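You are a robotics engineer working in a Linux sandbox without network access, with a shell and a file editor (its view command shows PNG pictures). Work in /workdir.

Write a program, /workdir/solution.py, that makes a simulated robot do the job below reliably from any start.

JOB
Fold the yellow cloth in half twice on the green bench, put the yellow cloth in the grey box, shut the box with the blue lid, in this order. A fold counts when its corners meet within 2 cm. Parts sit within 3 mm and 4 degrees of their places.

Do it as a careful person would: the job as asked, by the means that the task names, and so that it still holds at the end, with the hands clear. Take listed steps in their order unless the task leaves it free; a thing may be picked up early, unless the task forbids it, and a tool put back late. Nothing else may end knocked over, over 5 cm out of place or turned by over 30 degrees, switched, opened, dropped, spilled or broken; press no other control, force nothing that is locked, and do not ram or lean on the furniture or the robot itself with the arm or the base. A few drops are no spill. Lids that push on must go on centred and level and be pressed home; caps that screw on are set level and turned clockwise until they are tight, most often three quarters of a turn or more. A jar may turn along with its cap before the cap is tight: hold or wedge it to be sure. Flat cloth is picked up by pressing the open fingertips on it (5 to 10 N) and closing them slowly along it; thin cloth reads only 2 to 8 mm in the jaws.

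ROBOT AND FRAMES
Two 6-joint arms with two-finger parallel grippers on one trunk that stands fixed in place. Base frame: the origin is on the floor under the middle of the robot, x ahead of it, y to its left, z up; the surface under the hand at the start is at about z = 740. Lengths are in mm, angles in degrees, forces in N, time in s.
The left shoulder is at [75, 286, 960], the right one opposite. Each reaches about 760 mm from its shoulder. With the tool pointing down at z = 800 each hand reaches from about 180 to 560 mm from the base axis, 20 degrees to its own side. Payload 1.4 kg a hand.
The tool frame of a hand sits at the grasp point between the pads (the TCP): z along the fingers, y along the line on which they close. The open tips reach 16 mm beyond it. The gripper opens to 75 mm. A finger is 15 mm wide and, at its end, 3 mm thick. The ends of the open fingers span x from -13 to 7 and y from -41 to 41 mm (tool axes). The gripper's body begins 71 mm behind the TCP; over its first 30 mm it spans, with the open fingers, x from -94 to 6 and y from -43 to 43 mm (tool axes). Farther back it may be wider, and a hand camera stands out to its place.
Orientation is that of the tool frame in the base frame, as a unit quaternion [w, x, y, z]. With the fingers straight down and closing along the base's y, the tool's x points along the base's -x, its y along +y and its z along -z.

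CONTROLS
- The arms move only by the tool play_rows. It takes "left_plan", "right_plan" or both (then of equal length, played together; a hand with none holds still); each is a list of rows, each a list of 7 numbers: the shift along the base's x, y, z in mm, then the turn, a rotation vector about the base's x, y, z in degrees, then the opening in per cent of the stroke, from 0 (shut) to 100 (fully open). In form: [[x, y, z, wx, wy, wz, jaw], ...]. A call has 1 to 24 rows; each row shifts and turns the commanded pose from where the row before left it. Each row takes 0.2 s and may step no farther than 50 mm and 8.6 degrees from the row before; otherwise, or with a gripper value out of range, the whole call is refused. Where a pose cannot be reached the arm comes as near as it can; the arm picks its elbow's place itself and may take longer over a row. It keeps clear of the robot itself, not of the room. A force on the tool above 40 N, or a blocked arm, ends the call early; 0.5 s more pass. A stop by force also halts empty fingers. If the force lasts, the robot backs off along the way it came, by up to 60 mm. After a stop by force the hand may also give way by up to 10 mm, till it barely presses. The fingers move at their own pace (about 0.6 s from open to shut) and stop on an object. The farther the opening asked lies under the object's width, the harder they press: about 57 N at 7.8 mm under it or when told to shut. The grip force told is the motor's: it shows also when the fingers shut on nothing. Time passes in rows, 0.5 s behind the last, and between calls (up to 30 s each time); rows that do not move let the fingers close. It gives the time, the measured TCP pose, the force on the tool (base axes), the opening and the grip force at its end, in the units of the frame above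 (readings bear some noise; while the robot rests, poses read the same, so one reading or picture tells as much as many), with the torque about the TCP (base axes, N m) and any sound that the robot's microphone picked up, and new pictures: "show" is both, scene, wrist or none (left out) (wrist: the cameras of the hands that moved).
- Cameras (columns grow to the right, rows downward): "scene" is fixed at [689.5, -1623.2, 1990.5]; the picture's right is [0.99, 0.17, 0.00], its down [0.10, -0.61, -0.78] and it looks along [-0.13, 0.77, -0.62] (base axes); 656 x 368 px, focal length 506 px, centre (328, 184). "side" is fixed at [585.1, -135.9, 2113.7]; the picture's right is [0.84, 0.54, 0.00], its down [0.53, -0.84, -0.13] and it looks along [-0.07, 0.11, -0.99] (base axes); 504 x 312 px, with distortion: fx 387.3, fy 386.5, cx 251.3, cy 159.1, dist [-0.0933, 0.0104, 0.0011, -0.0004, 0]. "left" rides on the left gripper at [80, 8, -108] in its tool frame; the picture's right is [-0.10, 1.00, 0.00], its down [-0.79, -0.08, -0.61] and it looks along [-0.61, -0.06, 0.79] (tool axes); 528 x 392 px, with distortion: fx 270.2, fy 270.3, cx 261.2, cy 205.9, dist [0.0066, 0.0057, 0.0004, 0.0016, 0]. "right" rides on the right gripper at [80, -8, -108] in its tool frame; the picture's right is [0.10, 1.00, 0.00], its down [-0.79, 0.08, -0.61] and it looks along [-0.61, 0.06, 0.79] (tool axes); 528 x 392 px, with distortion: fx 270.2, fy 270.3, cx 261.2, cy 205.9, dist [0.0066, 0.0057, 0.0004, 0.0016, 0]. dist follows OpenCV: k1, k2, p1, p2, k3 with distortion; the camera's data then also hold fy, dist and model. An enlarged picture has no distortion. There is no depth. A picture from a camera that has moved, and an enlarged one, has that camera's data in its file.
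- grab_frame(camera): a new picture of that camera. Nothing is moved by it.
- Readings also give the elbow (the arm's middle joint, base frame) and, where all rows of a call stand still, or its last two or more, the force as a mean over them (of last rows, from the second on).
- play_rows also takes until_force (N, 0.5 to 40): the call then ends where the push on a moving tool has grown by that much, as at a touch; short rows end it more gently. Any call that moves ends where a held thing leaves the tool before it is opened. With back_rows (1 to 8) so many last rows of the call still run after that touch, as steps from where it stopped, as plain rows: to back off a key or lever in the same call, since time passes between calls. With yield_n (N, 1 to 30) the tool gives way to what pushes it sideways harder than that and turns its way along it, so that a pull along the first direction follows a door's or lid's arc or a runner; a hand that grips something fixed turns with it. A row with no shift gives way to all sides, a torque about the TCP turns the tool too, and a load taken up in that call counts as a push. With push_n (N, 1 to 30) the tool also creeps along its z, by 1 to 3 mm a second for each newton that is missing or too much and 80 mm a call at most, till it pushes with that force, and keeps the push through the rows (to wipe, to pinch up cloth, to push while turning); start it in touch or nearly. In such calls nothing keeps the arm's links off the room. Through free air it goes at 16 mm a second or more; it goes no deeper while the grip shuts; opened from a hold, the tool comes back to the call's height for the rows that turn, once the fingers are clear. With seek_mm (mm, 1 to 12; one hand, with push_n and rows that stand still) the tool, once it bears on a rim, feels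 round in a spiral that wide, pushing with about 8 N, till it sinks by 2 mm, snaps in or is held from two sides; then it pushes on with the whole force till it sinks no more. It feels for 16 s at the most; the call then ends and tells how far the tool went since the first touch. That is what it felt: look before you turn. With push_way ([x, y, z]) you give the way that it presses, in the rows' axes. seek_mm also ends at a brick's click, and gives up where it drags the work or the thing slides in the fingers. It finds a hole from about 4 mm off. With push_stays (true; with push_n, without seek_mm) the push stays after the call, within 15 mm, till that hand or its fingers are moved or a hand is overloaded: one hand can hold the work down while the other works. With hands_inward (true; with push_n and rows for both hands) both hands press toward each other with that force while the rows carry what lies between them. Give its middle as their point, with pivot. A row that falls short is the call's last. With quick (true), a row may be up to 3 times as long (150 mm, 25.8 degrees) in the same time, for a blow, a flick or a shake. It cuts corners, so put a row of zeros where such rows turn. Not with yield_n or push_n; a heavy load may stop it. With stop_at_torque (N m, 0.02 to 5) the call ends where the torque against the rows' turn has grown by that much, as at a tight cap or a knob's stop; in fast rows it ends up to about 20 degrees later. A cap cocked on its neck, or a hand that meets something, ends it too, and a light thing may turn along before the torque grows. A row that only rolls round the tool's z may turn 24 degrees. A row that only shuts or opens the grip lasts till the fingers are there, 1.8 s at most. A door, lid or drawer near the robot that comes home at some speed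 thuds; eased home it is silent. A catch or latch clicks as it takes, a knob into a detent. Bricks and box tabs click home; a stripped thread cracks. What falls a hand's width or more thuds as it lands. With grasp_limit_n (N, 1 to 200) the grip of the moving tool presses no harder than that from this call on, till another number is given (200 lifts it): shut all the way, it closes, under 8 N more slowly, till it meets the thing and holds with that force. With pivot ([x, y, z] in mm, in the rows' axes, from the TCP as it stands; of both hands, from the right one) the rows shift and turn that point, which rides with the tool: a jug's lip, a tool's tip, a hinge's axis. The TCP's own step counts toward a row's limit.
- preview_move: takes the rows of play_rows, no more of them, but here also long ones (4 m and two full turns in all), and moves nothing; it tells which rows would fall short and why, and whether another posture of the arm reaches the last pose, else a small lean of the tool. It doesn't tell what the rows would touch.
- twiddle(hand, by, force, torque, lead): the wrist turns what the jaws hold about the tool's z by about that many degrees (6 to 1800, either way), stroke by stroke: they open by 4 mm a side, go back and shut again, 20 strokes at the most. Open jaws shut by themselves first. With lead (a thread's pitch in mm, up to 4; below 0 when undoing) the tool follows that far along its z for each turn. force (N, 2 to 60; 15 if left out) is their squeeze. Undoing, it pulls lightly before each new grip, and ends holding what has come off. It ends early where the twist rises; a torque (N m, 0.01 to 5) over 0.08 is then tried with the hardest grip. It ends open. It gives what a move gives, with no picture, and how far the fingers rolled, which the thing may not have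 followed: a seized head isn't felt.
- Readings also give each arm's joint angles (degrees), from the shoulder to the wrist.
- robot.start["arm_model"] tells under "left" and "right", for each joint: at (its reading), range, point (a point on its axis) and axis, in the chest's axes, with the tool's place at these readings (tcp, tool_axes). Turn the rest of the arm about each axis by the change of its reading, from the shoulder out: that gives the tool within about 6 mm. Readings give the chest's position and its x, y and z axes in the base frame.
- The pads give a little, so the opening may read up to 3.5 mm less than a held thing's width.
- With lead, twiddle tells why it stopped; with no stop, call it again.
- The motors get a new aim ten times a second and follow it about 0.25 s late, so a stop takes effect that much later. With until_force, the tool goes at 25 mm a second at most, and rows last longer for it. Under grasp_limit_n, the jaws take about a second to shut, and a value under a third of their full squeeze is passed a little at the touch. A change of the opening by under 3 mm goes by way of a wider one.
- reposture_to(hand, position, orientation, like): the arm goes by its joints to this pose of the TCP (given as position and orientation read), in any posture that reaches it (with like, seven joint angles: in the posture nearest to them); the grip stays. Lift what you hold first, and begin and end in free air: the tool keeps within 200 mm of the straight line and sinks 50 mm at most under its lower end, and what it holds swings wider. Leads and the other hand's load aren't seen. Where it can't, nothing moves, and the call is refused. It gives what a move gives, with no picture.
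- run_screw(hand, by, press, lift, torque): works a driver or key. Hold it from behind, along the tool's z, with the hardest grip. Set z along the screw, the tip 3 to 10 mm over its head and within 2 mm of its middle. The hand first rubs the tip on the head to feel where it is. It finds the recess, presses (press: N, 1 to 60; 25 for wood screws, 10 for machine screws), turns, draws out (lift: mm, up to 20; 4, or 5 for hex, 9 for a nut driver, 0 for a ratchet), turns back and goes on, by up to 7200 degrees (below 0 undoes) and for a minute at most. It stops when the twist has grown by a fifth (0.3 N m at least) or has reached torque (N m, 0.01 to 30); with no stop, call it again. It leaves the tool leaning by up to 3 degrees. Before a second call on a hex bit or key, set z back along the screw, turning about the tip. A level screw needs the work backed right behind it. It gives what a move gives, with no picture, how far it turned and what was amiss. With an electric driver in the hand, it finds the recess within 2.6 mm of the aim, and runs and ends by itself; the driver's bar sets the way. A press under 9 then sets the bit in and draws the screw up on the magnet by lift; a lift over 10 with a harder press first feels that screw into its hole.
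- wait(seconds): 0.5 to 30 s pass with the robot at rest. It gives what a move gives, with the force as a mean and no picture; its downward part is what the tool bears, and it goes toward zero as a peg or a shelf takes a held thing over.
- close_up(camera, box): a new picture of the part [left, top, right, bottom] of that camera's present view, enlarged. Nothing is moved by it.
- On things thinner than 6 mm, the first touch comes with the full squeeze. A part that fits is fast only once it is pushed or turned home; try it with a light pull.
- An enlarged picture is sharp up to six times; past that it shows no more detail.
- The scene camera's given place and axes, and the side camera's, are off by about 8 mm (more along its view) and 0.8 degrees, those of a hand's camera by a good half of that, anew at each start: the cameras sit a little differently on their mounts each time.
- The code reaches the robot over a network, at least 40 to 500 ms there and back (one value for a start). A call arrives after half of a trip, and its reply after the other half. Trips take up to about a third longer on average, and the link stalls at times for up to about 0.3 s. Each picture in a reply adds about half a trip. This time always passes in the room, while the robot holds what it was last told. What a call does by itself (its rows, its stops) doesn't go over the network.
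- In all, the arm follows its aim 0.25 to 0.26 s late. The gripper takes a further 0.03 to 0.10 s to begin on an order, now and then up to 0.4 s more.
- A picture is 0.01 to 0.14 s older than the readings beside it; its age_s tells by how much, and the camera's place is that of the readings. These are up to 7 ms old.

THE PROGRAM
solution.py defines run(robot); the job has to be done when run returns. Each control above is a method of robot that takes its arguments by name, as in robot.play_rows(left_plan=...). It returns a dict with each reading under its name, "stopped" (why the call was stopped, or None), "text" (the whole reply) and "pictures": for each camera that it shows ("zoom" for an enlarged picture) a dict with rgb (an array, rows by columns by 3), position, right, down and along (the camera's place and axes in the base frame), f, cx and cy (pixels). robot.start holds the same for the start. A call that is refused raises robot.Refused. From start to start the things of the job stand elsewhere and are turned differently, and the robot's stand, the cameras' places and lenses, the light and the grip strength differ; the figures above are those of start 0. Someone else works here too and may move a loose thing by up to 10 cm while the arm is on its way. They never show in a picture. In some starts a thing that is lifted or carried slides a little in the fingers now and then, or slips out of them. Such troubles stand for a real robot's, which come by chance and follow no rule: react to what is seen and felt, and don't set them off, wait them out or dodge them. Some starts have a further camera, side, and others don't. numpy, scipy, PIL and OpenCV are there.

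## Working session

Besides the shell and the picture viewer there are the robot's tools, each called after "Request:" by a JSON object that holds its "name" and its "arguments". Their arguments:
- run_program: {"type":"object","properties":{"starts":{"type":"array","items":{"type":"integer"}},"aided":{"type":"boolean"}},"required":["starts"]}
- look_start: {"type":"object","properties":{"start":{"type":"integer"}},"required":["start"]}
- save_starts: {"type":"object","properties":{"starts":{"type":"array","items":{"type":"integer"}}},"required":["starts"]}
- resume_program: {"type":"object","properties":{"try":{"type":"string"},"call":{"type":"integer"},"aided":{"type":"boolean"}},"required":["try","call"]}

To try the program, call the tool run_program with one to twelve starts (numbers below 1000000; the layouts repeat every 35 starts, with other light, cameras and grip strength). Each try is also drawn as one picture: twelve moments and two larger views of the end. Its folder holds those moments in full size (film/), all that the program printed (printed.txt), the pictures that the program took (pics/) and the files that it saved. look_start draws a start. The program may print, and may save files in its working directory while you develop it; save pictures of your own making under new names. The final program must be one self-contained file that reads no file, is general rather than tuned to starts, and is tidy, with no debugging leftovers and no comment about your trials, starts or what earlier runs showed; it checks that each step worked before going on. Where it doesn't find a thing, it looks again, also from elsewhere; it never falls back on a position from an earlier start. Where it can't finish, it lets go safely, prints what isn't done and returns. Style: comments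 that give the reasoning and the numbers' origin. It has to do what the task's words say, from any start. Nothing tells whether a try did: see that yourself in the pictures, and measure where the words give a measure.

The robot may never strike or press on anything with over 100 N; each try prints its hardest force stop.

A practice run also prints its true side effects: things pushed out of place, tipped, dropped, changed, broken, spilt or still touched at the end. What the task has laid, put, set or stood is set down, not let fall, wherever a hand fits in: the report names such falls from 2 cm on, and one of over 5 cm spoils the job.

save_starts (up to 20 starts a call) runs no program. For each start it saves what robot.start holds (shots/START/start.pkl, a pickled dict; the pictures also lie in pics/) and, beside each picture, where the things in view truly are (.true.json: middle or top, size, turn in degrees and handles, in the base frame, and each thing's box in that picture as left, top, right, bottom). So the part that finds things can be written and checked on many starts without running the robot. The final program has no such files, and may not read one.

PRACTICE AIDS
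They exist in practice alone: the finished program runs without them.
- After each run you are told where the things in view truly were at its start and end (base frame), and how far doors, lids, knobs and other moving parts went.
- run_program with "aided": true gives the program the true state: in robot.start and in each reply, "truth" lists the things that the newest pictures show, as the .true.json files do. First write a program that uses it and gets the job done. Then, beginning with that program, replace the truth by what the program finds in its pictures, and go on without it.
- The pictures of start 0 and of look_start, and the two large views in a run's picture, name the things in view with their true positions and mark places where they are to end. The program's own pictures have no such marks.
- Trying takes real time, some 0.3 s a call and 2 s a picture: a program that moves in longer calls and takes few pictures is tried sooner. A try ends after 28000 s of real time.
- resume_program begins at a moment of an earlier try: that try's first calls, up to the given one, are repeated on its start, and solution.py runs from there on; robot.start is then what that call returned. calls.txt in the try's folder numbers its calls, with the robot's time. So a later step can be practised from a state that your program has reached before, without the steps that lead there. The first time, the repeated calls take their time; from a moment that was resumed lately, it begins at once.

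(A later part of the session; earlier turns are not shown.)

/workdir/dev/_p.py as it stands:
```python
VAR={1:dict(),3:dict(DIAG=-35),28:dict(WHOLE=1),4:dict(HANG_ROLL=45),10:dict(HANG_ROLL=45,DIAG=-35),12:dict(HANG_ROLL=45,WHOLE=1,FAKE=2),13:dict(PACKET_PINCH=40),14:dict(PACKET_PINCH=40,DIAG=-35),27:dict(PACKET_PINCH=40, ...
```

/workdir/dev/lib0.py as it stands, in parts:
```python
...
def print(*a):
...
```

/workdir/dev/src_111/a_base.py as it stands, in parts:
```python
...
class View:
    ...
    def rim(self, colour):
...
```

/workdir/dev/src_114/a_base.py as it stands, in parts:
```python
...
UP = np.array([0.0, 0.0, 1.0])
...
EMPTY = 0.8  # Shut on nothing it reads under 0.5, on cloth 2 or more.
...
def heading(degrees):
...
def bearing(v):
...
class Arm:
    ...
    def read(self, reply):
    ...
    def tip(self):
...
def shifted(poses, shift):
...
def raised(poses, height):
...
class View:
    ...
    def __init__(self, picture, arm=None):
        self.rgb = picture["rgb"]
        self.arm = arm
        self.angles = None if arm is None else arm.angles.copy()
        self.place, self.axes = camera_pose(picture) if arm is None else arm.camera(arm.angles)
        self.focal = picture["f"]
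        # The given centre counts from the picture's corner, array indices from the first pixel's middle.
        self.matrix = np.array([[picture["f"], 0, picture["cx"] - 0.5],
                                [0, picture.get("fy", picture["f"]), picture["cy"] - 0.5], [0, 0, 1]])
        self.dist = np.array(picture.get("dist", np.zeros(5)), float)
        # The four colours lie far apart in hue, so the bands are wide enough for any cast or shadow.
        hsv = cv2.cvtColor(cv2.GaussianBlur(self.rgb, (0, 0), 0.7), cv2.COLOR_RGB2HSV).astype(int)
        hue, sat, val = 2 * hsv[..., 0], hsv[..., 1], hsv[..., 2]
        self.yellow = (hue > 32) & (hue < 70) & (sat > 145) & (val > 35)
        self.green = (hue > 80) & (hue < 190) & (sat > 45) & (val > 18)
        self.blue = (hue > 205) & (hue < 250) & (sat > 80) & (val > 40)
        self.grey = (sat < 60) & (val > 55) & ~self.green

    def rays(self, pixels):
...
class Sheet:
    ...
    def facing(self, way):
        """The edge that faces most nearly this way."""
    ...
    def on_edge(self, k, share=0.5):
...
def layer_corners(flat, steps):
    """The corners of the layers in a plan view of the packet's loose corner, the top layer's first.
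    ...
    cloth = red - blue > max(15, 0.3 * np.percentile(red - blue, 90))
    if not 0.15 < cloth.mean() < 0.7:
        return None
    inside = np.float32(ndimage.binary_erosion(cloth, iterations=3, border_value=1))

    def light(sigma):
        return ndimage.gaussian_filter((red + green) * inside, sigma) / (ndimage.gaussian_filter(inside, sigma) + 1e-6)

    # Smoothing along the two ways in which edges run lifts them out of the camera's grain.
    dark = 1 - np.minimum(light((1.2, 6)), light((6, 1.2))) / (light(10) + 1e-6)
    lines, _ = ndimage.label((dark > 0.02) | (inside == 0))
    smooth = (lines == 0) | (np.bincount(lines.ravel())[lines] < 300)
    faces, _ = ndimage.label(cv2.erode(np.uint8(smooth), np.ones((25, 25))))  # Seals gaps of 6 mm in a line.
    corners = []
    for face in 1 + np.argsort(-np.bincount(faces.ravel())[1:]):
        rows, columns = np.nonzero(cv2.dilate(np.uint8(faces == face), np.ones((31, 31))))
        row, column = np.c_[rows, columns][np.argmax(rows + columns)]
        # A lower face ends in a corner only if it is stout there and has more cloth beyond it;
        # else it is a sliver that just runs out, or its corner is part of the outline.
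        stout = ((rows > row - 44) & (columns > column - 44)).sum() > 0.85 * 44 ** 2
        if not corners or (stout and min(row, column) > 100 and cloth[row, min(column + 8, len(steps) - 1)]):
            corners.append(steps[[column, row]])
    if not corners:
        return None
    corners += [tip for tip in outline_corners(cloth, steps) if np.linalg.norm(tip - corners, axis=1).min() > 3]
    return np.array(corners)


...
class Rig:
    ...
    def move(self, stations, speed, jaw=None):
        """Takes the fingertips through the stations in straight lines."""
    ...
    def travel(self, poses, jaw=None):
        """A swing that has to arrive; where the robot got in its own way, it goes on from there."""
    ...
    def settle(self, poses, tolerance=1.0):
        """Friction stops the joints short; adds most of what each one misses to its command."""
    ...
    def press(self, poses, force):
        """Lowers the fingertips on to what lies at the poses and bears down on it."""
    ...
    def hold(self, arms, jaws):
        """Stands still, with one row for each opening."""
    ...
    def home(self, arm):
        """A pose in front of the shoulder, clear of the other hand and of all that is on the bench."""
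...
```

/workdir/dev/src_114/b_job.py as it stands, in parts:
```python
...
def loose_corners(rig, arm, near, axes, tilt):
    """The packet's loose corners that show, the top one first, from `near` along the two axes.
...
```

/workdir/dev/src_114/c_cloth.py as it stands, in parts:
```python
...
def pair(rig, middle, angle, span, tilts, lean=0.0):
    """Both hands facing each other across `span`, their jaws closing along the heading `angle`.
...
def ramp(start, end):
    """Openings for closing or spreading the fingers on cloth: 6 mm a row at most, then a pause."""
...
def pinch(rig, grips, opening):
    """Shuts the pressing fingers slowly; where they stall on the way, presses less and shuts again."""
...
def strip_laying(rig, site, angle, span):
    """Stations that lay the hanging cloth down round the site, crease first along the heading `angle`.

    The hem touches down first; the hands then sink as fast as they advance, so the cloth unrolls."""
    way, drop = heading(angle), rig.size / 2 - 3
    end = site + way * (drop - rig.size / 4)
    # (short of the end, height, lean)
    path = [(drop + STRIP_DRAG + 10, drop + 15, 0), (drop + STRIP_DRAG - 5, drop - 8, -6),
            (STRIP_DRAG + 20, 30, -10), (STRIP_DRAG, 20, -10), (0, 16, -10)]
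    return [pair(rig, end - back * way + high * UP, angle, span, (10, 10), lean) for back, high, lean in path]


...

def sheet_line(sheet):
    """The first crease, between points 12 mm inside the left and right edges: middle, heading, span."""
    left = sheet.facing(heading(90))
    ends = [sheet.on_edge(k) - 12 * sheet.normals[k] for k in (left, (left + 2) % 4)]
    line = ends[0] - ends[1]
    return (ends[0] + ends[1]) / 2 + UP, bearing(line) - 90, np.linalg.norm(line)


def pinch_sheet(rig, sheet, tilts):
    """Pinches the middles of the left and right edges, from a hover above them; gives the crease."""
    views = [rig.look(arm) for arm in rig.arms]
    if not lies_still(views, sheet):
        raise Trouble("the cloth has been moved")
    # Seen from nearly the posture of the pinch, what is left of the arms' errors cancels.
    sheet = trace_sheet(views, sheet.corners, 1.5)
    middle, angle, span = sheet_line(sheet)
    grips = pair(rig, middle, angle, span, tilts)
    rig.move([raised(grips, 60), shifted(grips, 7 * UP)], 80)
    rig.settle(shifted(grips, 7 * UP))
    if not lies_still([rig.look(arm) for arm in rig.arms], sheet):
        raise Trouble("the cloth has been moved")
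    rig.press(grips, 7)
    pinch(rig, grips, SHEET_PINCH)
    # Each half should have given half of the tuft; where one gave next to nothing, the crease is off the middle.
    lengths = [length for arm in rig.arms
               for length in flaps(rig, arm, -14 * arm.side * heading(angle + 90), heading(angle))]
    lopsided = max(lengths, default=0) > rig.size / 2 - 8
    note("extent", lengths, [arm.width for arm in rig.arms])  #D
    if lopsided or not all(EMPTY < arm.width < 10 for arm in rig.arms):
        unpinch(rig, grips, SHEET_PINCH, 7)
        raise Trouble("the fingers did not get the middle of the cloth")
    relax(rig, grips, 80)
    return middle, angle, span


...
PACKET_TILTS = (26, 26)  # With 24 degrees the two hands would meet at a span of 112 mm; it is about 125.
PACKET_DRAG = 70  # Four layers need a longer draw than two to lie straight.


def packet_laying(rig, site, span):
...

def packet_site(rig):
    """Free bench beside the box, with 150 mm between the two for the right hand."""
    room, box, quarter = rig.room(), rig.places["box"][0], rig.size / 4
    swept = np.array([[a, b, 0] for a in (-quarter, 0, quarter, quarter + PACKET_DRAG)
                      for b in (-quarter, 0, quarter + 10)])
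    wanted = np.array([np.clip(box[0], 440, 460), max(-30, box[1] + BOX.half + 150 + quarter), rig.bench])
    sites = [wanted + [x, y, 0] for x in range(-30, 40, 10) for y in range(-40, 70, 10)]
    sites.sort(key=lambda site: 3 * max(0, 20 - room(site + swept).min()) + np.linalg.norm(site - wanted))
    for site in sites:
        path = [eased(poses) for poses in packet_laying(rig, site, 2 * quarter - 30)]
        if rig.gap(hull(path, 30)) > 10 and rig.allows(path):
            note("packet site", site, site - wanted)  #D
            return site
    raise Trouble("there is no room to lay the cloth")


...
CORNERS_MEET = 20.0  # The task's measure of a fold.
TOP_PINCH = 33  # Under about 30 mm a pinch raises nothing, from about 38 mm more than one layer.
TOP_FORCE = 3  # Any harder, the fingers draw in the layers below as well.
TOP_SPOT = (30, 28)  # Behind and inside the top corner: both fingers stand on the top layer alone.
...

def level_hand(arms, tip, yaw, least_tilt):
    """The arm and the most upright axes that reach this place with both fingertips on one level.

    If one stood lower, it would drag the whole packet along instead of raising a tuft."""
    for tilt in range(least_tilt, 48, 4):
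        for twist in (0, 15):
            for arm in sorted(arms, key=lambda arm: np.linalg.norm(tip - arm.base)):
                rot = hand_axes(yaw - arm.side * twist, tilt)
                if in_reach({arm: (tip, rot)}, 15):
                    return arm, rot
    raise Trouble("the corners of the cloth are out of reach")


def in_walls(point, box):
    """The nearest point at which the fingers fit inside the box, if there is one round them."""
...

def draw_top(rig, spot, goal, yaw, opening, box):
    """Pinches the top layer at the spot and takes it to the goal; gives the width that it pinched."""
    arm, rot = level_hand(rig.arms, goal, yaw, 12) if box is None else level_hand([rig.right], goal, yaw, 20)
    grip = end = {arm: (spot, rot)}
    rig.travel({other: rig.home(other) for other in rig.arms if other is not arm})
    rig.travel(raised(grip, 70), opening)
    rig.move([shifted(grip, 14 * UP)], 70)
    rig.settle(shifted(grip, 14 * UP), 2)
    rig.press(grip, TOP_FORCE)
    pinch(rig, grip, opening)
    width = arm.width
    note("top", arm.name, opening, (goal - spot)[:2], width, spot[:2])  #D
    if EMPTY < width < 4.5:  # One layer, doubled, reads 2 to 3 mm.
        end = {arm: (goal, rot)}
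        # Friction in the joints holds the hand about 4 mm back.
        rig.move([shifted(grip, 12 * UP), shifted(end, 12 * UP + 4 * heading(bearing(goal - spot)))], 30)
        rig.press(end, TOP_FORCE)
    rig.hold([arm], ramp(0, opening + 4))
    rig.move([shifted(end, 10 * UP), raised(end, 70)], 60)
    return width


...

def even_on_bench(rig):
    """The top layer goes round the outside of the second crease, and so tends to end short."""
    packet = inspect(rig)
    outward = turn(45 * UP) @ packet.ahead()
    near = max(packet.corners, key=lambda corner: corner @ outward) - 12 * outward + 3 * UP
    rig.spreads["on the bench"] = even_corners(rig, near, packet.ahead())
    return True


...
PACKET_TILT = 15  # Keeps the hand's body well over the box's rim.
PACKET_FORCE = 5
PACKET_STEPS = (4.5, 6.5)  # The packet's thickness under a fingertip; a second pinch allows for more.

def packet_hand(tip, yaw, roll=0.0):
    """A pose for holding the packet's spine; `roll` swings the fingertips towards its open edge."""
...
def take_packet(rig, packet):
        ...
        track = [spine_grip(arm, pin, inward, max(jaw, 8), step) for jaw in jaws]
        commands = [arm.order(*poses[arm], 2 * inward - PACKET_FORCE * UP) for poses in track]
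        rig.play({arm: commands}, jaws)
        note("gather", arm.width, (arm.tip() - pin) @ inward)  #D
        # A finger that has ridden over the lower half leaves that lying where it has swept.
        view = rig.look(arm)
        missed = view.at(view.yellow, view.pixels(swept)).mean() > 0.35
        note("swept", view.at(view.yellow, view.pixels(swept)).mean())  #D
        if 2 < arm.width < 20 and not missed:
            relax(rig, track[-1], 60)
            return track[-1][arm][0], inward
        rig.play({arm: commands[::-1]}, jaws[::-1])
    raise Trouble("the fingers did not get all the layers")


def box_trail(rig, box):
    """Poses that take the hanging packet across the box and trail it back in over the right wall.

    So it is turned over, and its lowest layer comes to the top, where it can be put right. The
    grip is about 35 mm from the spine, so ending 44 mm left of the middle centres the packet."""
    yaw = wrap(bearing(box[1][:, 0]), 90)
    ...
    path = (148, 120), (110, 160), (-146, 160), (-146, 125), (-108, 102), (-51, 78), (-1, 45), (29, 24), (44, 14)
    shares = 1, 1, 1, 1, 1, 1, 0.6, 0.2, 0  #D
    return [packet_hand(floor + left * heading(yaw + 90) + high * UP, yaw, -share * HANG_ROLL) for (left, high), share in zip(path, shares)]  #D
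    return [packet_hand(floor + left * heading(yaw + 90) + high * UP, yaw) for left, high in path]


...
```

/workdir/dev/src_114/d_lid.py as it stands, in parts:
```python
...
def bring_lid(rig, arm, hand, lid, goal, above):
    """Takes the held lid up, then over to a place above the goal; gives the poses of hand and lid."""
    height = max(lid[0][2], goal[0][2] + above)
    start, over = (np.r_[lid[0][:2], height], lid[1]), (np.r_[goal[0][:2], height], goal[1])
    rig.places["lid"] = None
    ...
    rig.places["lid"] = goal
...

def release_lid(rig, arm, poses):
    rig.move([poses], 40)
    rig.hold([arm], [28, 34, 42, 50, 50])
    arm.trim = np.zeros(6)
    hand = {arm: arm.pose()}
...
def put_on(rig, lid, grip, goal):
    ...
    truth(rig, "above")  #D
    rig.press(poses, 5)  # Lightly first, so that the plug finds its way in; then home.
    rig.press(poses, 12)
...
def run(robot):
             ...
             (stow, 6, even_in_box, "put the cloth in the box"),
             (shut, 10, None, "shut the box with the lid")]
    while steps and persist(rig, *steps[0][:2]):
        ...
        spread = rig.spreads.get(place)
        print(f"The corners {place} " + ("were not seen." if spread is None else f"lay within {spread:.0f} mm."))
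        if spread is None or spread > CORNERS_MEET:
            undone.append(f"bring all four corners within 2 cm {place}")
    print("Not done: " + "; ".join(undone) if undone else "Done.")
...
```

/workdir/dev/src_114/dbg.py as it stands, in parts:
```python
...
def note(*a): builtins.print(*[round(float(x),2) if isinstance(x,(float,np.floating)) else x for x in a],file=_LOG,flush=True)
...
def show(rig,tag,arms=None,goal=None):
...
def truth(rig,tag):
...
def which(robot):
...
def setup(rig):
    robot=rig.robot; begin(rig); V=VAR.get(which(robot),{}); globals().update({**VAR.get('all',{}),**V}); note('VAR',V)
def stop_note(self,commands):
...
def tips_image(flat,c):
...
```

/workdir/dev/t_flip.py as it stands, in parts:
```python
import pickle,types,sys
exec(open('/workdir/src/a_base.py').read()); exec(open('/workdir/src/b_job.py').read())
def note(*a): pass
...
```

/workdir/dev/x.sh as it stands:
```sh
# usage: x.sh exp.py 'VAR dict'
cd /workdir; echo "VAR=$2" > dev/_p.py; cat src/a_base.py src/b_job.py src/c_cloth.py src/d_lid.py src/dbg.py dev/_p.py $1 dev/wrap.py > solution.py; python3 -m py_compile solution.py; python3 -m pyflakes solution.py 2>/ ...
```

```bash
cd /workdir && python3 - <<'E'
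def sub(p,a,b):
    s=open(p).read(); assert s.count(a)==1,(p,a,s.count(a)); open(p,'w').write(s.replace(a,b))
def span(p,a,b,new):
    s=open(p).read(); i=s.index(a); j=s.index(b,i); open(p,'w').write(s[:i]+new+s[j:])
A,B,C,D=('src/'+n for n in('a_base.py','b_job.py','c_cloth.py','d_lid.py'))
sub(A,"        self.grey = (sat < 60) & (val > 55) & ~self.green\n",
"""        # Even the box's shaded walls are over half as bright as the bench; the fingers are darker.
        self.grey = (sat < 60) & (val > 0.55 * np.median(np.r_[val[self.green], 100].clip(0, 100))) & ~self.green
""")
span(A,"    # Smoothing along the two ways in which edges run","    smooth = (lines == 0)",
"""    # Smoothing along the two ways in which edges run lifts them out of the camera's grain. The side
    # edges face the camera and are over 8 per cent darker than both their banks; wrinkles are fainter.
    far = 1 - light((6, 1.2)) / (light((6, 10)) + 1e-6)
    side = 1 - light((1.2, 6)) / (ndimage.grey_closing(light((1.2, 6)), (25, 1)) + 1e-6)
    lines, _ = ndimage.label((far > 0.02) | (side > 0.07) | (inside == 0))
""")
sub(A,"np.linalg.norm(tip - corners, axis=1).min() > 3]","np.linalg.norm(tip - corners, axis=1).min() > 5]")
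span(C,"def sheet_line(sheet):","    line = ends[0]",
'''def sheet_line(rig, sheet):
    """The first crease, between points 12 mm inside the left and right edges: middle, heading, span.

    It is measured from the far corners, since the near ones may hang over the edge of the bench."""
    left, ends = sheet.facing(heading(90)), []
    for k, side in ((left, 1), ((left + 2) % 4, -1)):
        hanging = max(0.0, rig.size - 5 - sheet.lengths[k])  # Lying flat, a side is within 5 mm of the mean.
        ends.append(sheet.on_edge(k, 0.5 + side * hanging / sheet.lengths[k] / 2) - 12 * sheet.normals[k])
''')
s=open(C).read().replace("= sheet_line(sheet)","= sheet_line(rig, sheet)"); open(C,'w').write(s)
sub(C,"PACKET_DRAG = 70  # Four layers need a longer draw than two to lie straight.\n",
"""PACKET_DRAG = 70  # Four layers need a longer draw than two to lie straight.
PACKET_SLANT = 35  # The hem lands so far to the right, which holds back the lowest layer's tendency to the left.
""")
span(C,"    # (short of the end, height, lean)\n    path = [(drop + PACKET_DRAG + 10","\n\ndef packet_site",
"""    # (short of the end, to the right, height, lean)
    path = [(drop + PACKET_DRAG + 10, PACKET_SLANT, drop + 12, 22),
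            (drop + PACKET_DRAG - 30, PACKET_SLANT, drop - 14, 26),
            (PACKET_DRAG - 5, 0, 34, 45), (PACKET_DRAG - 30, 0, 22, 45), (0, 0, 16, 45)]
    return [pair(rig, end + [back, -right, high], 0, span, PACKET_TILTS, lean) for back, right, high, lean in path]
""")
span(C,"TOP_FORCE = 3","\n\ndef level_hand",
"""TOP_FORCE = 3  # Much harder, the fingers draw in the layers below as well.
TOP_BACK = 30  # So far behind the top layer's end, the fingers stand on that layer alone.
TOP_INSET = 23  # So far inside every layer's side edge, the outer finger catches none of them.
TOP_RIDGE = 7  # So much cloth stays in the ridge that a pinch leaves, and draws the corner inward.
""")
span(C,"def draw_top(","def even_on_bench",
'''def draw_top(rig, spot, goal, yaw, box):
    """Pinches the top layer at the spot and takes it to the goal."""
    arm, rot = level_hand(rig.arms, goal, yaw, 12) if box is None else level_hand([rig.right], goal, yaw, 20)
    grip, opening, force = {arm: (spot, rot)}, TOP_PINCH, TOP_FORCE
    rig.travel({other: rig.home(other) for other in rig.arms if other is not arm})
    rig.travel(raised(grip, 70), opening)
    rig.move([shifted(grip, 14 * UP)], 70)
    for _ in range(3):
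        rig.settle(shifted(grip, 14 * UP), 2)
        rig.press(grip, force)
        pinch(rig, grip, opening)
        note("top", arm.name, opening, (goal - spot)[:2], arm.width)  #D
        empty, thick = arm.width < EMPTY, arm.width > 4  # One layer, doubled, reads 2 to 3 mm.
        if not empty and not thick:
            start, grip = grip, {arm: (goal, rot)}
            # Friction in the joints holds the hand about 3 mm back.
            rig.move([shifted(start, 12 * UP), shifted(grip, 12 * UP + 3 * heading(bearing(goal - spot)))], 30)
            rig.press(grip, force)
        rig.hold([arm], ramp(0, opening + 4))
        rig.move([shifted(grip, 14 * UP)], 60)
        if not empty and not thick:
            break
        opening, force = (opening, force + 2) if empty else (opening - 3, force)
        rig.hold([arm], [opening] * 2)
    rig.move([raised(grip, 70)], 70)


def even_corners(rig, near, ahead, box=None):
    """Takes the top one of the four loose corners to the others; gives their spread after that.

    The open edge is on the left while the packet is on the bench, on the right in the box. The
    layer is drawn only once, for the ridge that a pinch leaves looks like a layer's edge."""
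    eye, tilt = (rig.left, 0) if box is None else (rig.right, -12)
    axes = np.array([ahead, eye.side * np.cross(UP, ahead)])
    corners = loose_corners(rig, eye, near, axes, tilt)
    # Bends in the outline that lie well behind the top corner are wrinkles of the side edges.
    top, lower = corners[0], corners[1:][corners[1:, 0] > corners[0, 0] - 20]
    if len(lower) and np.linalg.norm(lower - top, axis=1).max() > CORNERS_MEET - 4:  # Less the measure's error.
        # Aimed 3 mm short, the top layer leaves the others in sight.
        miss = (lower.min(axis=0) + lower.max(axis=0)) / 2 - (3, 0) - top
        inmost = max(corners[:, 1].min(), top[1] - 35)
        spot = in_walls(near + (top[0] - TOP_BACK, inmost - TOP_INSET) @ axes, box)
        draw_top(rig, spot, in_walls(spot + np.clip(miss + (0, TOP_RIDGE), -30, 30) @ axes, box), bearing(ahead), box)
        corners = loose_corners(rig, eye, near + (top + miss) @ axes, axes, tilt)
        if len(corners) > 1:
            corners[0, 1] = max(corners[0, 1], corners[1:, 1].min())  # Any farther in, it is the ridge's end.
    return np.linalg.norm(corners[:, None] - corners, axis=-1).max()


''')
sub(C,"PACKET_FORCE = 5\n","PACKET_FORCE = 5  # The least that the task names for picking up cloth.\n")
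sub(C,"        if 2 < arm.width < 20 and not missed:","        if 2.4 < arm.width < 20 and not missed:  # Two layers alone read about 2 mm.")
span(C,"    shares = 1, 1, 1, 1, 1, 1, 0.6","    return [packet_hand(floor + left * heading(yaw + 90) + high * UP, yaw) for","")
sub(D,"    height = max(lid[0][2], goal[0][2] + above)\n","    height = max(lid[0][2] + 18, goal[0][2] + above)  # The plug's depth and the arm's sag, lest it catch the rim.\n")
span(D,"    rig.press(poses, 5)  # Lightly","    release_lid(rig, arm, poses)\n\n\ndef seated",
"""    aim = poses
    for _ in range(4):
        rig.press(aim, 5)  # Lightly first, so that the plug finds its way in; then home.
        rig.press(aim, 12)
        show(rig, "home", [arm], poses); truth(rig, "home")  #D
        # A plug that rests on the rim holds the hand 2 mm or more too high. It is then slid back, by
        # half as much again as the hand has strayed, for the joints' play hides some of that.
        miss = arm.tip() - poses[arm][0]
        if miss[2] < 1:
            break
        aim = shifted(aim, miss * [-1.5, -1.5, 0])
""")
sub(D,"(shut, 10, None,","(shut, 12, None,")
sub('src/dbg.py',"V=VAR.get(which(robot),{});","V=VAR.get(int(round(robot.start['left_position'][0]*10+robot.start['right_position'][1]*10))%2,{});")
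E
cat > dev/v2.py <<'E'
import cv2,numpy as np,glob,sys,os
os.chdir('/tmp'); sys.path.insert(0,'/workdir'); import solution as S; os.chdir('/workdir')
fs=[]
for d in sorted(glob.glob('runs/114_start*'),key=lambda s:int(s.split('start')[1])): fs+=sorted(glob.glob(d+'/z*_tips.png'))
fs=[f for f in fs if 'start27' not in f and 'start1/' not in f]
fs+=[sorted(glob.glob(d+'/z*_tips.png'))[0] for d in sorted(glob.glob('runs/113_start*'))]
T=[]
for f in fs:
    flat=cv2.imread(f)[...,::-1]; c=S.layer_corners(flat,np.arange(-50,50,.25))
    im=cv2.resize(S.tips_image(flat,c)[...,::-1],(190,190),interpolation=cv2.INTER_AREA)
    cv2.putText(im,f.split('/')[1].replace('_start',':')+' '+f.split('/')[2][1:3],(2,24),0,.5,(255,255,255),1); T.append(im)
while len(T)%10: T.append(T[0]*0)
cv2.imwrite('dev/m.png',np.vstack([np.hstack(T[i:i+10]) for i in range(0,len(T),10)]))
E
cat dev/wrap.py; bash dev/x.sh dev/e.py "{'all':dict(WHOLE=1),1:dict(PACKET_SLANT=50)}"; python3 dev/v2.py; timeout 100 python3 dev/fake.py 6 27 20 33 2>&1 | grep -v 'box has been moved' | tail -12 | cut -c1-200
```

```text
_run=run
def run(robot):
    import traceback
    try: _run(robot)
    except Done: pass
    except BaseException as e: note('TROUBLE crash',repr(e),[f'{f.name}:{f.lineno}' for f in traceback.extract_tb(e.__traceback__)][1:])
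6 True {'on the bench': 25.079872407968907}
27 True {'on the bench': 25.079872407968907}
20 True {'on the bench': 25.079872407968907}
33 True {'on the bench': 25.079872407968907}
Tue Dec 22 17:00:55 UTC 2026
```

View /workdir/dev/m.png

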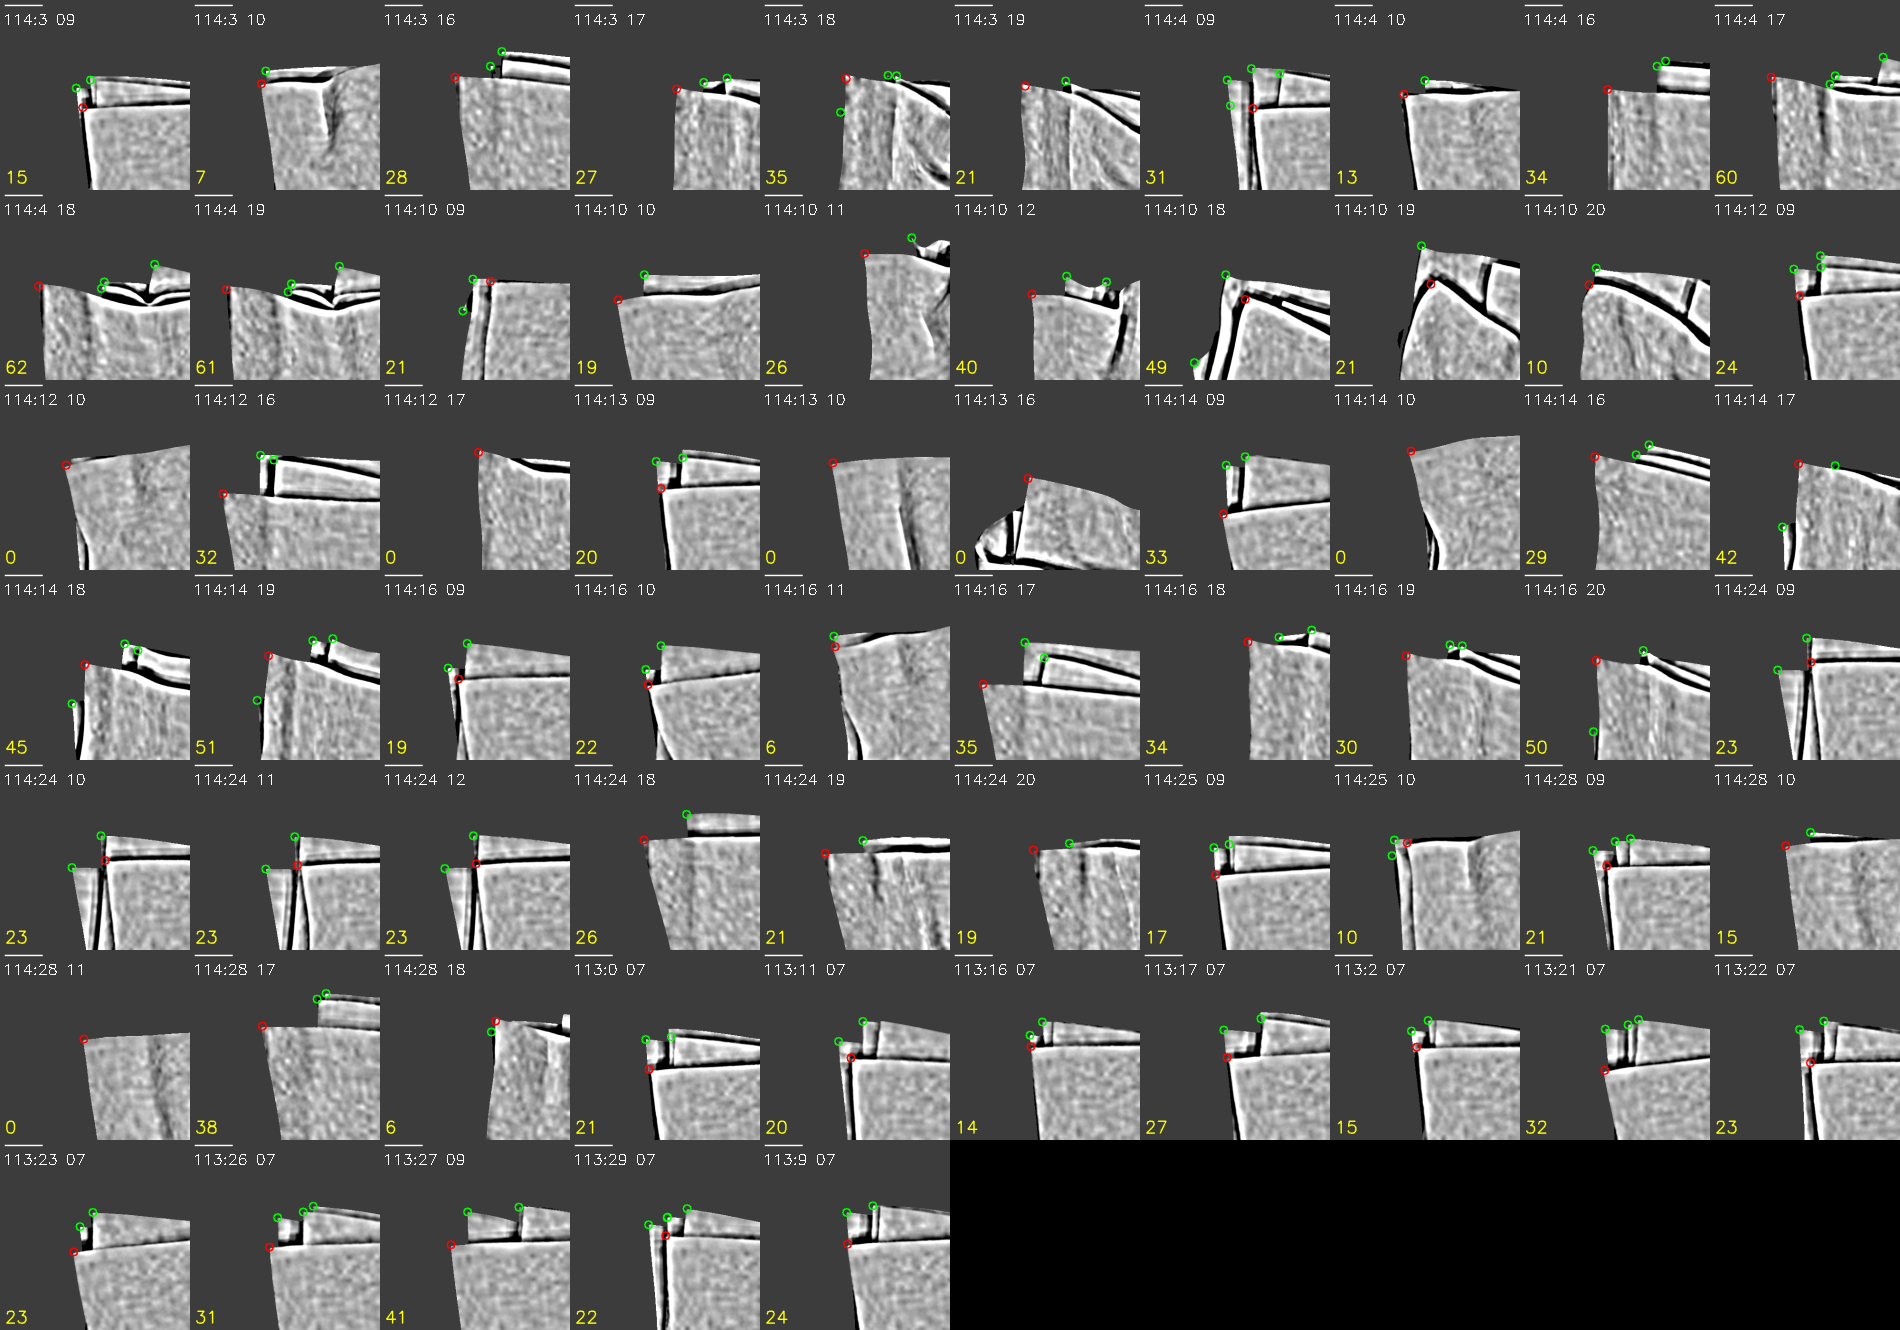

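```bash
cd /workdir && cat > dev/ed.py <<'E'
def sub(p,a,b):
    s=open(p).read(); assert s.count(a)==1,(p,a,s.count(a)); open(p,'w').write(s.replace(a,b))
def span(p,a,b,new):
    s=open(p).read(); i=s.index(a); j=s.index(b,i); open(p,'w').write(s[:i]+new+s[j:])
A,B,C,D=('/workdir/src/'+n for n in('a_base.py','b_job.py','c_cloth.py','d_lid.py'))
E
cat > dev/final.sh <<'E'
cd /workdir; cat src/a_base.py src/b_job.py src/c_cloth.py src/d_lid.py | grep -v '#D' > ${1:-solution.py}; python3 -m pyflakes ${1:-solution.py}; awk 'length>120{print FILENAME": "FNR" too long"}' ${1:-solution.py}; wc -l ${1:-solution.py}; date
E
cd dev && python3 - <<'E'
from ed import *
span(C,"def even_corners(","def even_on_bench",
'''def even_corners(rig, near, ahead, box=None):
    """Takes the top one of the four loose corners to the others; gives their spread, if they show.

    The open edge is on the left while the packet is on the bench, on the right in the box."""
    eye, tilt = (rig.left, 0) if box is None else (rig.right, -12)
    axes = np.array([ahead, eye.side * np.cross(UP, ahead)])
    corners = loose_corners(rig, eye, near, axes, tilt)
    # The first draw keeps 4 mm in hand for the measure's error. Each one leaves a ridge in the
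    # cloth, so there is a second only if the fold would not count without it.
    for limit in (CORNERS_MEET - 4, CORNERS_MEET):
        # Bends in the outline that lie well behind the top corner are wrinkles of the side edges.
        top, lower = corners[0], corners[1:][corners[1:, 0] > corners[0, 0] - 20]
        if len(lower) == 0 or np.linalg.norm(lower - top, axis=1).max() <= limit:
            break
        miss = (lower.min(axis=0) + lower.max(axis=0)) / 2 - top - (3, 0)  # 3 mm short leaves them in sight.
        if np.linalg.norm(miss) < TOP_RIDGE:
            break
        inmost = max(corners[:, 1].min(), top[1] - 35)
        spot = in_walls(near + (top[0] - TOP_BACK, inmost - TOP_INSET) @ axes, box)
        draw_top(rig, spot, in_walls(spot + np.clip(miss + (0, TOP_RIDGE), -30, 30) @ axes, box), bearing(ahead), box)
        near = near + (top + miss) @ axes
        corners = loose_corners(rig, eye, near, axes, tilt)
    return np.linalg.norm(corners[:, None] - corners, axis=-1).max() if len(corners) > 1 else None


''')
span(D,'''        print(f"The corners {place} " +''','''            undone.append(''',
'''        if spread is None:
            print(f"The corners {place} could not be measured.")
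            continue
        print(f"The corners that showed {place} lay within {spread:.0f} mm.")
        if spread > CORNERS_MEET:
''')
E
cd ..; bash dev/final.sh /tmp/fin.py; bash dev/x.sh dev/e.py "{'all':dict(WHOLE=1),1:dict(PACKET_SLANT=50)}"; timeout 100 python3 dev/fake.py 6 2>&1 | grep -v 'box has been moved' | tail -12 | cut -c1-200
```

```text
1872 /tmp/fin.py
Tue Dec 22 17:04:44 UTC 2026
6 True {'on the bench': 25.079872407968907}
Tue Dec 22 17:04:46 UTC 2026
python3.13: No module named pyflakes
```

Request:
{"name": "run_program", "arguments": {"starts": [167,146,158,145,147,148,159,160,170,171,173,174]}}

```text
start 167: the program ran to its end; ended at 439 s after 267 calls; force stops 0; side effects: none; picture: runs/115_start167/film.png
truly, at the start (base frame, mm): yellow cloth middle [583.0, 47.0, 741.0]; green bench top [699.0, 50.0, 740.0], turned -90.0 degrees; box top [550.0, -270.0, 744.0], turned -90.0 degrees; blue lid middle [559.0, 362.0, 758.0], turned 145.0 degrees; grey box middle [550.0, -270.0, 762.0], turned -90.0 degrees
truly, at the end (base frame, mm): yellow cloth middle [556.0, -279.0, 749.0]; green bench top [699.0, 50.0, 740.0], turned -90.0 degrees; box top [550.0, -275.0, 744.0], turned -91.0 degrees; blue lid middle [551.0, -274.0, 795.0], turned 179.0 degrees; grey box middle [550.0, -275.0, 762.0], turned -91.0 degrees
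shut: the lid has been moved
The corners that showed on the bench lay within 16 mm.
The corners that showed in the box lay within 9 mm.
Done.

start 146: the program ran to its end; ended at 450 s after 264 calls; force stops 0; side effects: none; picture: runs/115_start146/film.png
truly, at the start (base frame, mm): yellow cloth middle [558.0, -131.0, 741.0]; green bench top [649.0, -100.0, 740.0], turned -90.0 degrees; box top [500.0, -420.0, 744.0], turned -90.0 degrees; blue lid middle [626.0, 242.0, 758.0], turned -33.0 degrees; grey box middle [500.0, -420.0, 762.0], turned -90.0 degrees
truly, at the end (base frame, mm): yellow cloth middle [497.0, -415.0, 750.0]; green bench top [649.0, -100.0, 740.0], turned -90.0 degrees; box top [500.0, -420.0, 744.0], turned -90.0 degrees; blue lid middle [500.0, -421.0, 795.0], turned 0.0 degrees; grey box middle [500.0, -420.0, 762.0], turned -90.0 degrees
The corners that showed on the bench lay within 36 mm.
The corners that showed in the box lay within 11 mm.
Not done: bring all four corners within 2 cm on the bench

start 158: the program ran to its end; ended at 519 s after 316 calls; force stops 0; side effects: none; picture: runs/115_start158/film.png
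truly, at the start (base frame, mm): yellow cloth middle [547.0, -85.0, 741.0]; green bench top [649.0, -50.0, 740.0], turned -90.0 degrees; box top [500.0, -370.0, 744.0], turned -90.0 degrees; blue lid middle [544.0, 221.0, 758.0], turned 85.0 degrees; grey box middle [500.0, -370.0, 762.0], turned -90.0 degrees
truly, at the end (base frame, mm): yellow cloth middle [480.0, -384.0, 753.0]; green bench top [649.0, -50.0, 740.0], turned -90.0 degrees; box top [500.0, -370.0, 744.0], turned -90.0 degrees; blue lid middle [501.0, -371.0, 795.0], turned 90.0 degrees; grey box middle [500.0, -370.0, 762.0], turned -90.0 degrees
shut: the lid slipped out of the fingers
shut: the lid slipped out of the fingers
shut: the lid slipped out of the fingers
The corners that showed on the bench lay within 26 mm.
The corners that showed in the box lay within 44 mm.
Not done: bring all four corners within 2 cm on the bench; bring all four corners within 2 cm in the box

start 145: the program ran to its end; ended at 395 s after 253 calls; force stops 0; side effects: none; picture: runs/115_start145/film.png
truly, at the start (base frame, mm): yellow cloth middle [485.0, -31.0, 741.0]; green bench top [649.0, 0.0, 740.0], turned -90.0 degrees; box top [500.0, -320.0, 744.0], turned -90.0 degrees; blue lid middle [489.0, 315.0, 758.0], turned -133.0 degrees; grey box middle [500.0, -320.0, 762.0], turned -90.0 degrees
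truly, at the end (base frame, mm): yellow cloth middle [497.0, -331.0, 752.0]; green bench top [649.0, 0.0, 740.0], turned -90.0 degrees; box top [500.0, -320.0, 744.0], turned -90.0 degrees; blue lid middle [499.0, -321.0, 795.0], turned -90.0 degrees; grey box middle [500.0, -320.0, 762.0], turned -90.0 degrees
The corners that showed on the bench lay within 11 mm.
The corners that showed in the box lay within 28 mm.
Not done: bring all four corners within 2 cm in the box

start 147: the program ran to its end; ended at 327 s after 216 calls; force stops 0; side effects: none; picture: runs/115_start147/film.png
truly, at the start (base frame, mm): yellow cloth middle [515.0, -38.0, 741.0]; green bench top [649.0, -50.0, 740.0], turned -90.0 degrees; box top [500.0, -370.0, 744.0], turned -90.0 degrees; blue lid middle [479.0, 251.0, 758.0], turned -159.0 degrees; grey box middle [500.0, -370.0, 762.0], turned -90.0 degrees
truly, at the end (base frame, mm): yellow cloth middle [489.0, -372.0, 750.0]; green bench top [649.0, -50.0, 740.0], turned -90.0 degrees; box top [500.0, -370.0, 744.0], turned -90.0 degrees; blue lid middle [499.0, -371.0, 795.0], turned 180.0 degrees; grey box middle [500.0, -370.0, 762.0], turned -90.0 degrees
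The corners that showed on the bench lay within 21 mm.
The corners that showed in the box lay within 19 mm.
Not done: bring all four corners within 2 cm on the bench

start 148: the program ran to its end; ended at 479 s after 273 calls; force stops 0; side effects: none; picture: runs/115_start148/film.png
truly, at the start (base frame, mm): yellow cloth middle [514.0, -42.0, 741.0]; green bench top [649.0, -50.0, 740.0], turned -90.0 degrees; box top [500.0, -370.0, 744.0], turned -90.0 degrees; blue lid middle [570.0, 317.0, 758.0], turned 94.0 degrees; grey box middle [500.0, -370.0, 762.0], turned -90.0 degrees
truly, at the end (base frame, mm): yellow cloth middle [500.0, -374.0, 749.0]; green bench top [649.0, -50.0, 740.0], turned -90.0 degrees; box top [500.0, -370.0, 744.0], turned -90.0 degrees; blue lid middle [501.0, -371.0, 795.0], turned 90.0 degrees; grey box middle [500.0, -370.0, 762.0], turned -90.0 degrees
The corners that showed on the bench lay within 17 mm.
The corners that showed in the box lay within 13 mm.
Done.

start 159: the program ran to its end; ended at 466 s after 324 calls; force stops 0; side effects: none; picture: runs/115_start159/film.png
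truly, at the start (base frame, mm): yellow cloth middle [464.0, -10.0, 741.0]; green bench top [649.0, -50.0, 740.0], turned -90.0 degrees; box top [500.0, -370.0, 744.0], turned -90.0 degrees; blue lid middle [498.0, 382.0, 758.0], turned -126.0 degrees; grey box middle [500.0, -370.0, 762.0], turned -90.0 degrees
truly, at the end (base frame, mm): yellow cloth middle [499.0, -367.0, 750.0]; green bench top [649.0, -50.0, 740.0], turned -90.0 degrees; box top [500.0, -371.0, 744.0], turned -90.0 degrees; blue lid middle [500.0, -372.0, 795.0], turned -90.0 degrees; grey box middle [500.0, -371.0, 762.0], turned -90.0 degrees
The corners that showed on the bench lay within 9 mm.
The corners that showed in the box lay within 8 mm.
Done.

start 160: the program ran to its end; ended at 367 s after 235 calls; force stops 0; side effects: none; picture: runs/115_start160/film.png
truly, at the start (base frame, mm): yellow cloth middle [449.0, 33.0, 741.0]; green bench top [549.0, 0.0, 740.0], turned -90.0 degrees; box top [400.0, -320.0, 744.0], turned -90.0 degrees; blue lid middle [538.0, 372.0, 758.0], turned 163.0 degrees; grey box middle [400.0, -320.0, 762.0], turned -90.0 degrees
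truly, at the end (base frame, mm): yellow cloth middle [398.0, -322.0, 751.0]; green bench top [549.0, 0.0, 740.0], turned -90.0 degrees; box top [400.0, -321.0, 744.0], turned -90.0 degrees; blue lid middle [400.0, -322.0, 795.0], turned 180.0 degrees; grey box middle [400.0, -321.0, 762.0], turned -90.0 degrees
The corners that showed on the bench lay within 13 mm.
The corners in the box could not be measured.
Done.

start 170: the program ran to its end; ended at 486 s after 264 calls; force stops 0; side effects: none; picture: runs/115_start170/film.png
truly, at the start (base frame, mm): yellow cloth middle [489.0, -28.0, 741.0]; green bench top [599.0, 0.0, 740.0], turned -90.0 degrees; box top [450.0, -320.0, 744.0], turned -90.0 degrees; blue lid middle [411.0, 296.0, 758.0], turned -77.0 degrees; grey box middle [450.0, -320.0, 762.0], turned -90.0 degrees
truly, at the end (base frame, mm): yellow cloth middle [451.0, -319.0, 750.0]; green bench top [599.0, 0.0, 740.0], turned -90.0 degrees; box top [450.0, -320.0, 744.0], turned -90.0 degrees; blue lid middle [450.0, -321.0, 795.0], turned -90.0 degrees; grey box middle [450.0, -320.0, 762.0], turned -90.0 degrees
shut: the lid slipped out of the fingers
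The corners that showed on the bench lay within 17 mm.
The corners that showed in the box lay within 7 mm.
Done.

start 171: the program ran to its end; ended at 544 s after 334 calls; force stops 1, the hardest at 40 N; side effects: none; picture: runs/115_start171/film.png
truly, at the start (base frame, mm): yellow cloth middle [427.0, -10.0, 741.0]; green bench top [599.0, 0.0, 740.0], turned -90.0 degrees; box top [450.0, -320.0, 744.0], turned -90.0 degrees; blue lid middle [512.0, 299.0, 758.0], turned 130.0 degrees; grey box middle [450.0, -320.0, 762.0], turned -90.0 degrees
truly, at the end (base frame, mm): yellow cloth middle [458.0, -331.0, 757.0]; green bench top [599.0, 0.0, 740.0], turned -90.0 degrees; box top [450.0, -320.0, 744.0], turned -90.0 degrees; blue lid middle [449.0, -321.0, 795.0], turned 90.0 degrees; grey box middle [450.0, -320.0, 762.0], turned -90.0 degrees
fold: the fingers did not get both layers
fold: a move was cut short
fold: the cloth lies crumpled
even_on_bench: the corners of the cloth are out of reach
stow: the fingers did not get all the layers
The corners that showed on the bench lay within 47 mm.
The corners that showed in the box lay within 40 mm.
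Not done: bring all four corners within 2 cm on the bench; bring all four corners within 2 cm in the box

start 173: the program ran to its end; ended at 793 s after 592 calls; force stops 0; side effects: none; picture: runs/115_start173/film.png
truly, at the start (base frame, mm): yellow cloth middle [400.0, 29.0, 741.0]; green bench top [599.0, 0.0, 740.0], turned -90.0 degrees; box top [450.0, -320.0, 744.0], turned -90.0 degrees; blue lid middle [527.0, 418.0, 758.0], turned 55.0 degrees; grey box middle [450.0, -320.0, 762.0], turned -90.0 degrees
truly, at the end (base frame, mm): yellow cloth middle [445.0, -330.0, 752.0]; green bench top [599.0, 0.0, 740.0], turned -90.0 degrees; box top [450.0, -322.0, 744.0], turned -90.0 degrees; blue lid middle [449.0, -323.0, 795.0], turned 90.0 degrees; grey box middle [450.0, -322.0, 762.0], turned -90.0 degrees
The corners that showed on the bench lay within 12 mm.
The corners that showed in the box lay within 32 mm.
Not done: shut the box with the lid; bring all four corners within 2 cm in the box

start 174: the program ran to its end; ended at 535 s after 368 calls; force stops 0; side effects: none; picture: runs/115_start174/film.png
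truly, at the start (base frame, mm): yellow cloth middle [455.0, -25.0, 741.0]; green bench top [649.0, -50.0, 740.0], turned -90.0 degrees; box top [500.0, -370.0, 744.0], turned -90.0 degrees; blue lid middle [583.0, 277.0, 758.0], turned 46.0 degrees; grey box middle [500.0, -370.0, 762.0], turned -90.0 degrees
truly, at the end (base frame, mm): yellow cloth middle [494.0, -366.0, 751.0]; green bench top [649.0, -50.0, 740.0], turned -90.0 degrees; box top [500.0, -370.0, 744.0], turned -90.0 degrees; blue lid middle [501.0, -371.0, 795.0], turned 90.0 degrees; grey box middle [500.0, -370.0, 762.0], turned -90.0 degrees
shut: the lid has been moved
The corners that showed on the bench lay within 6 mm.
The corners in the box could not be measured.
Done.
```

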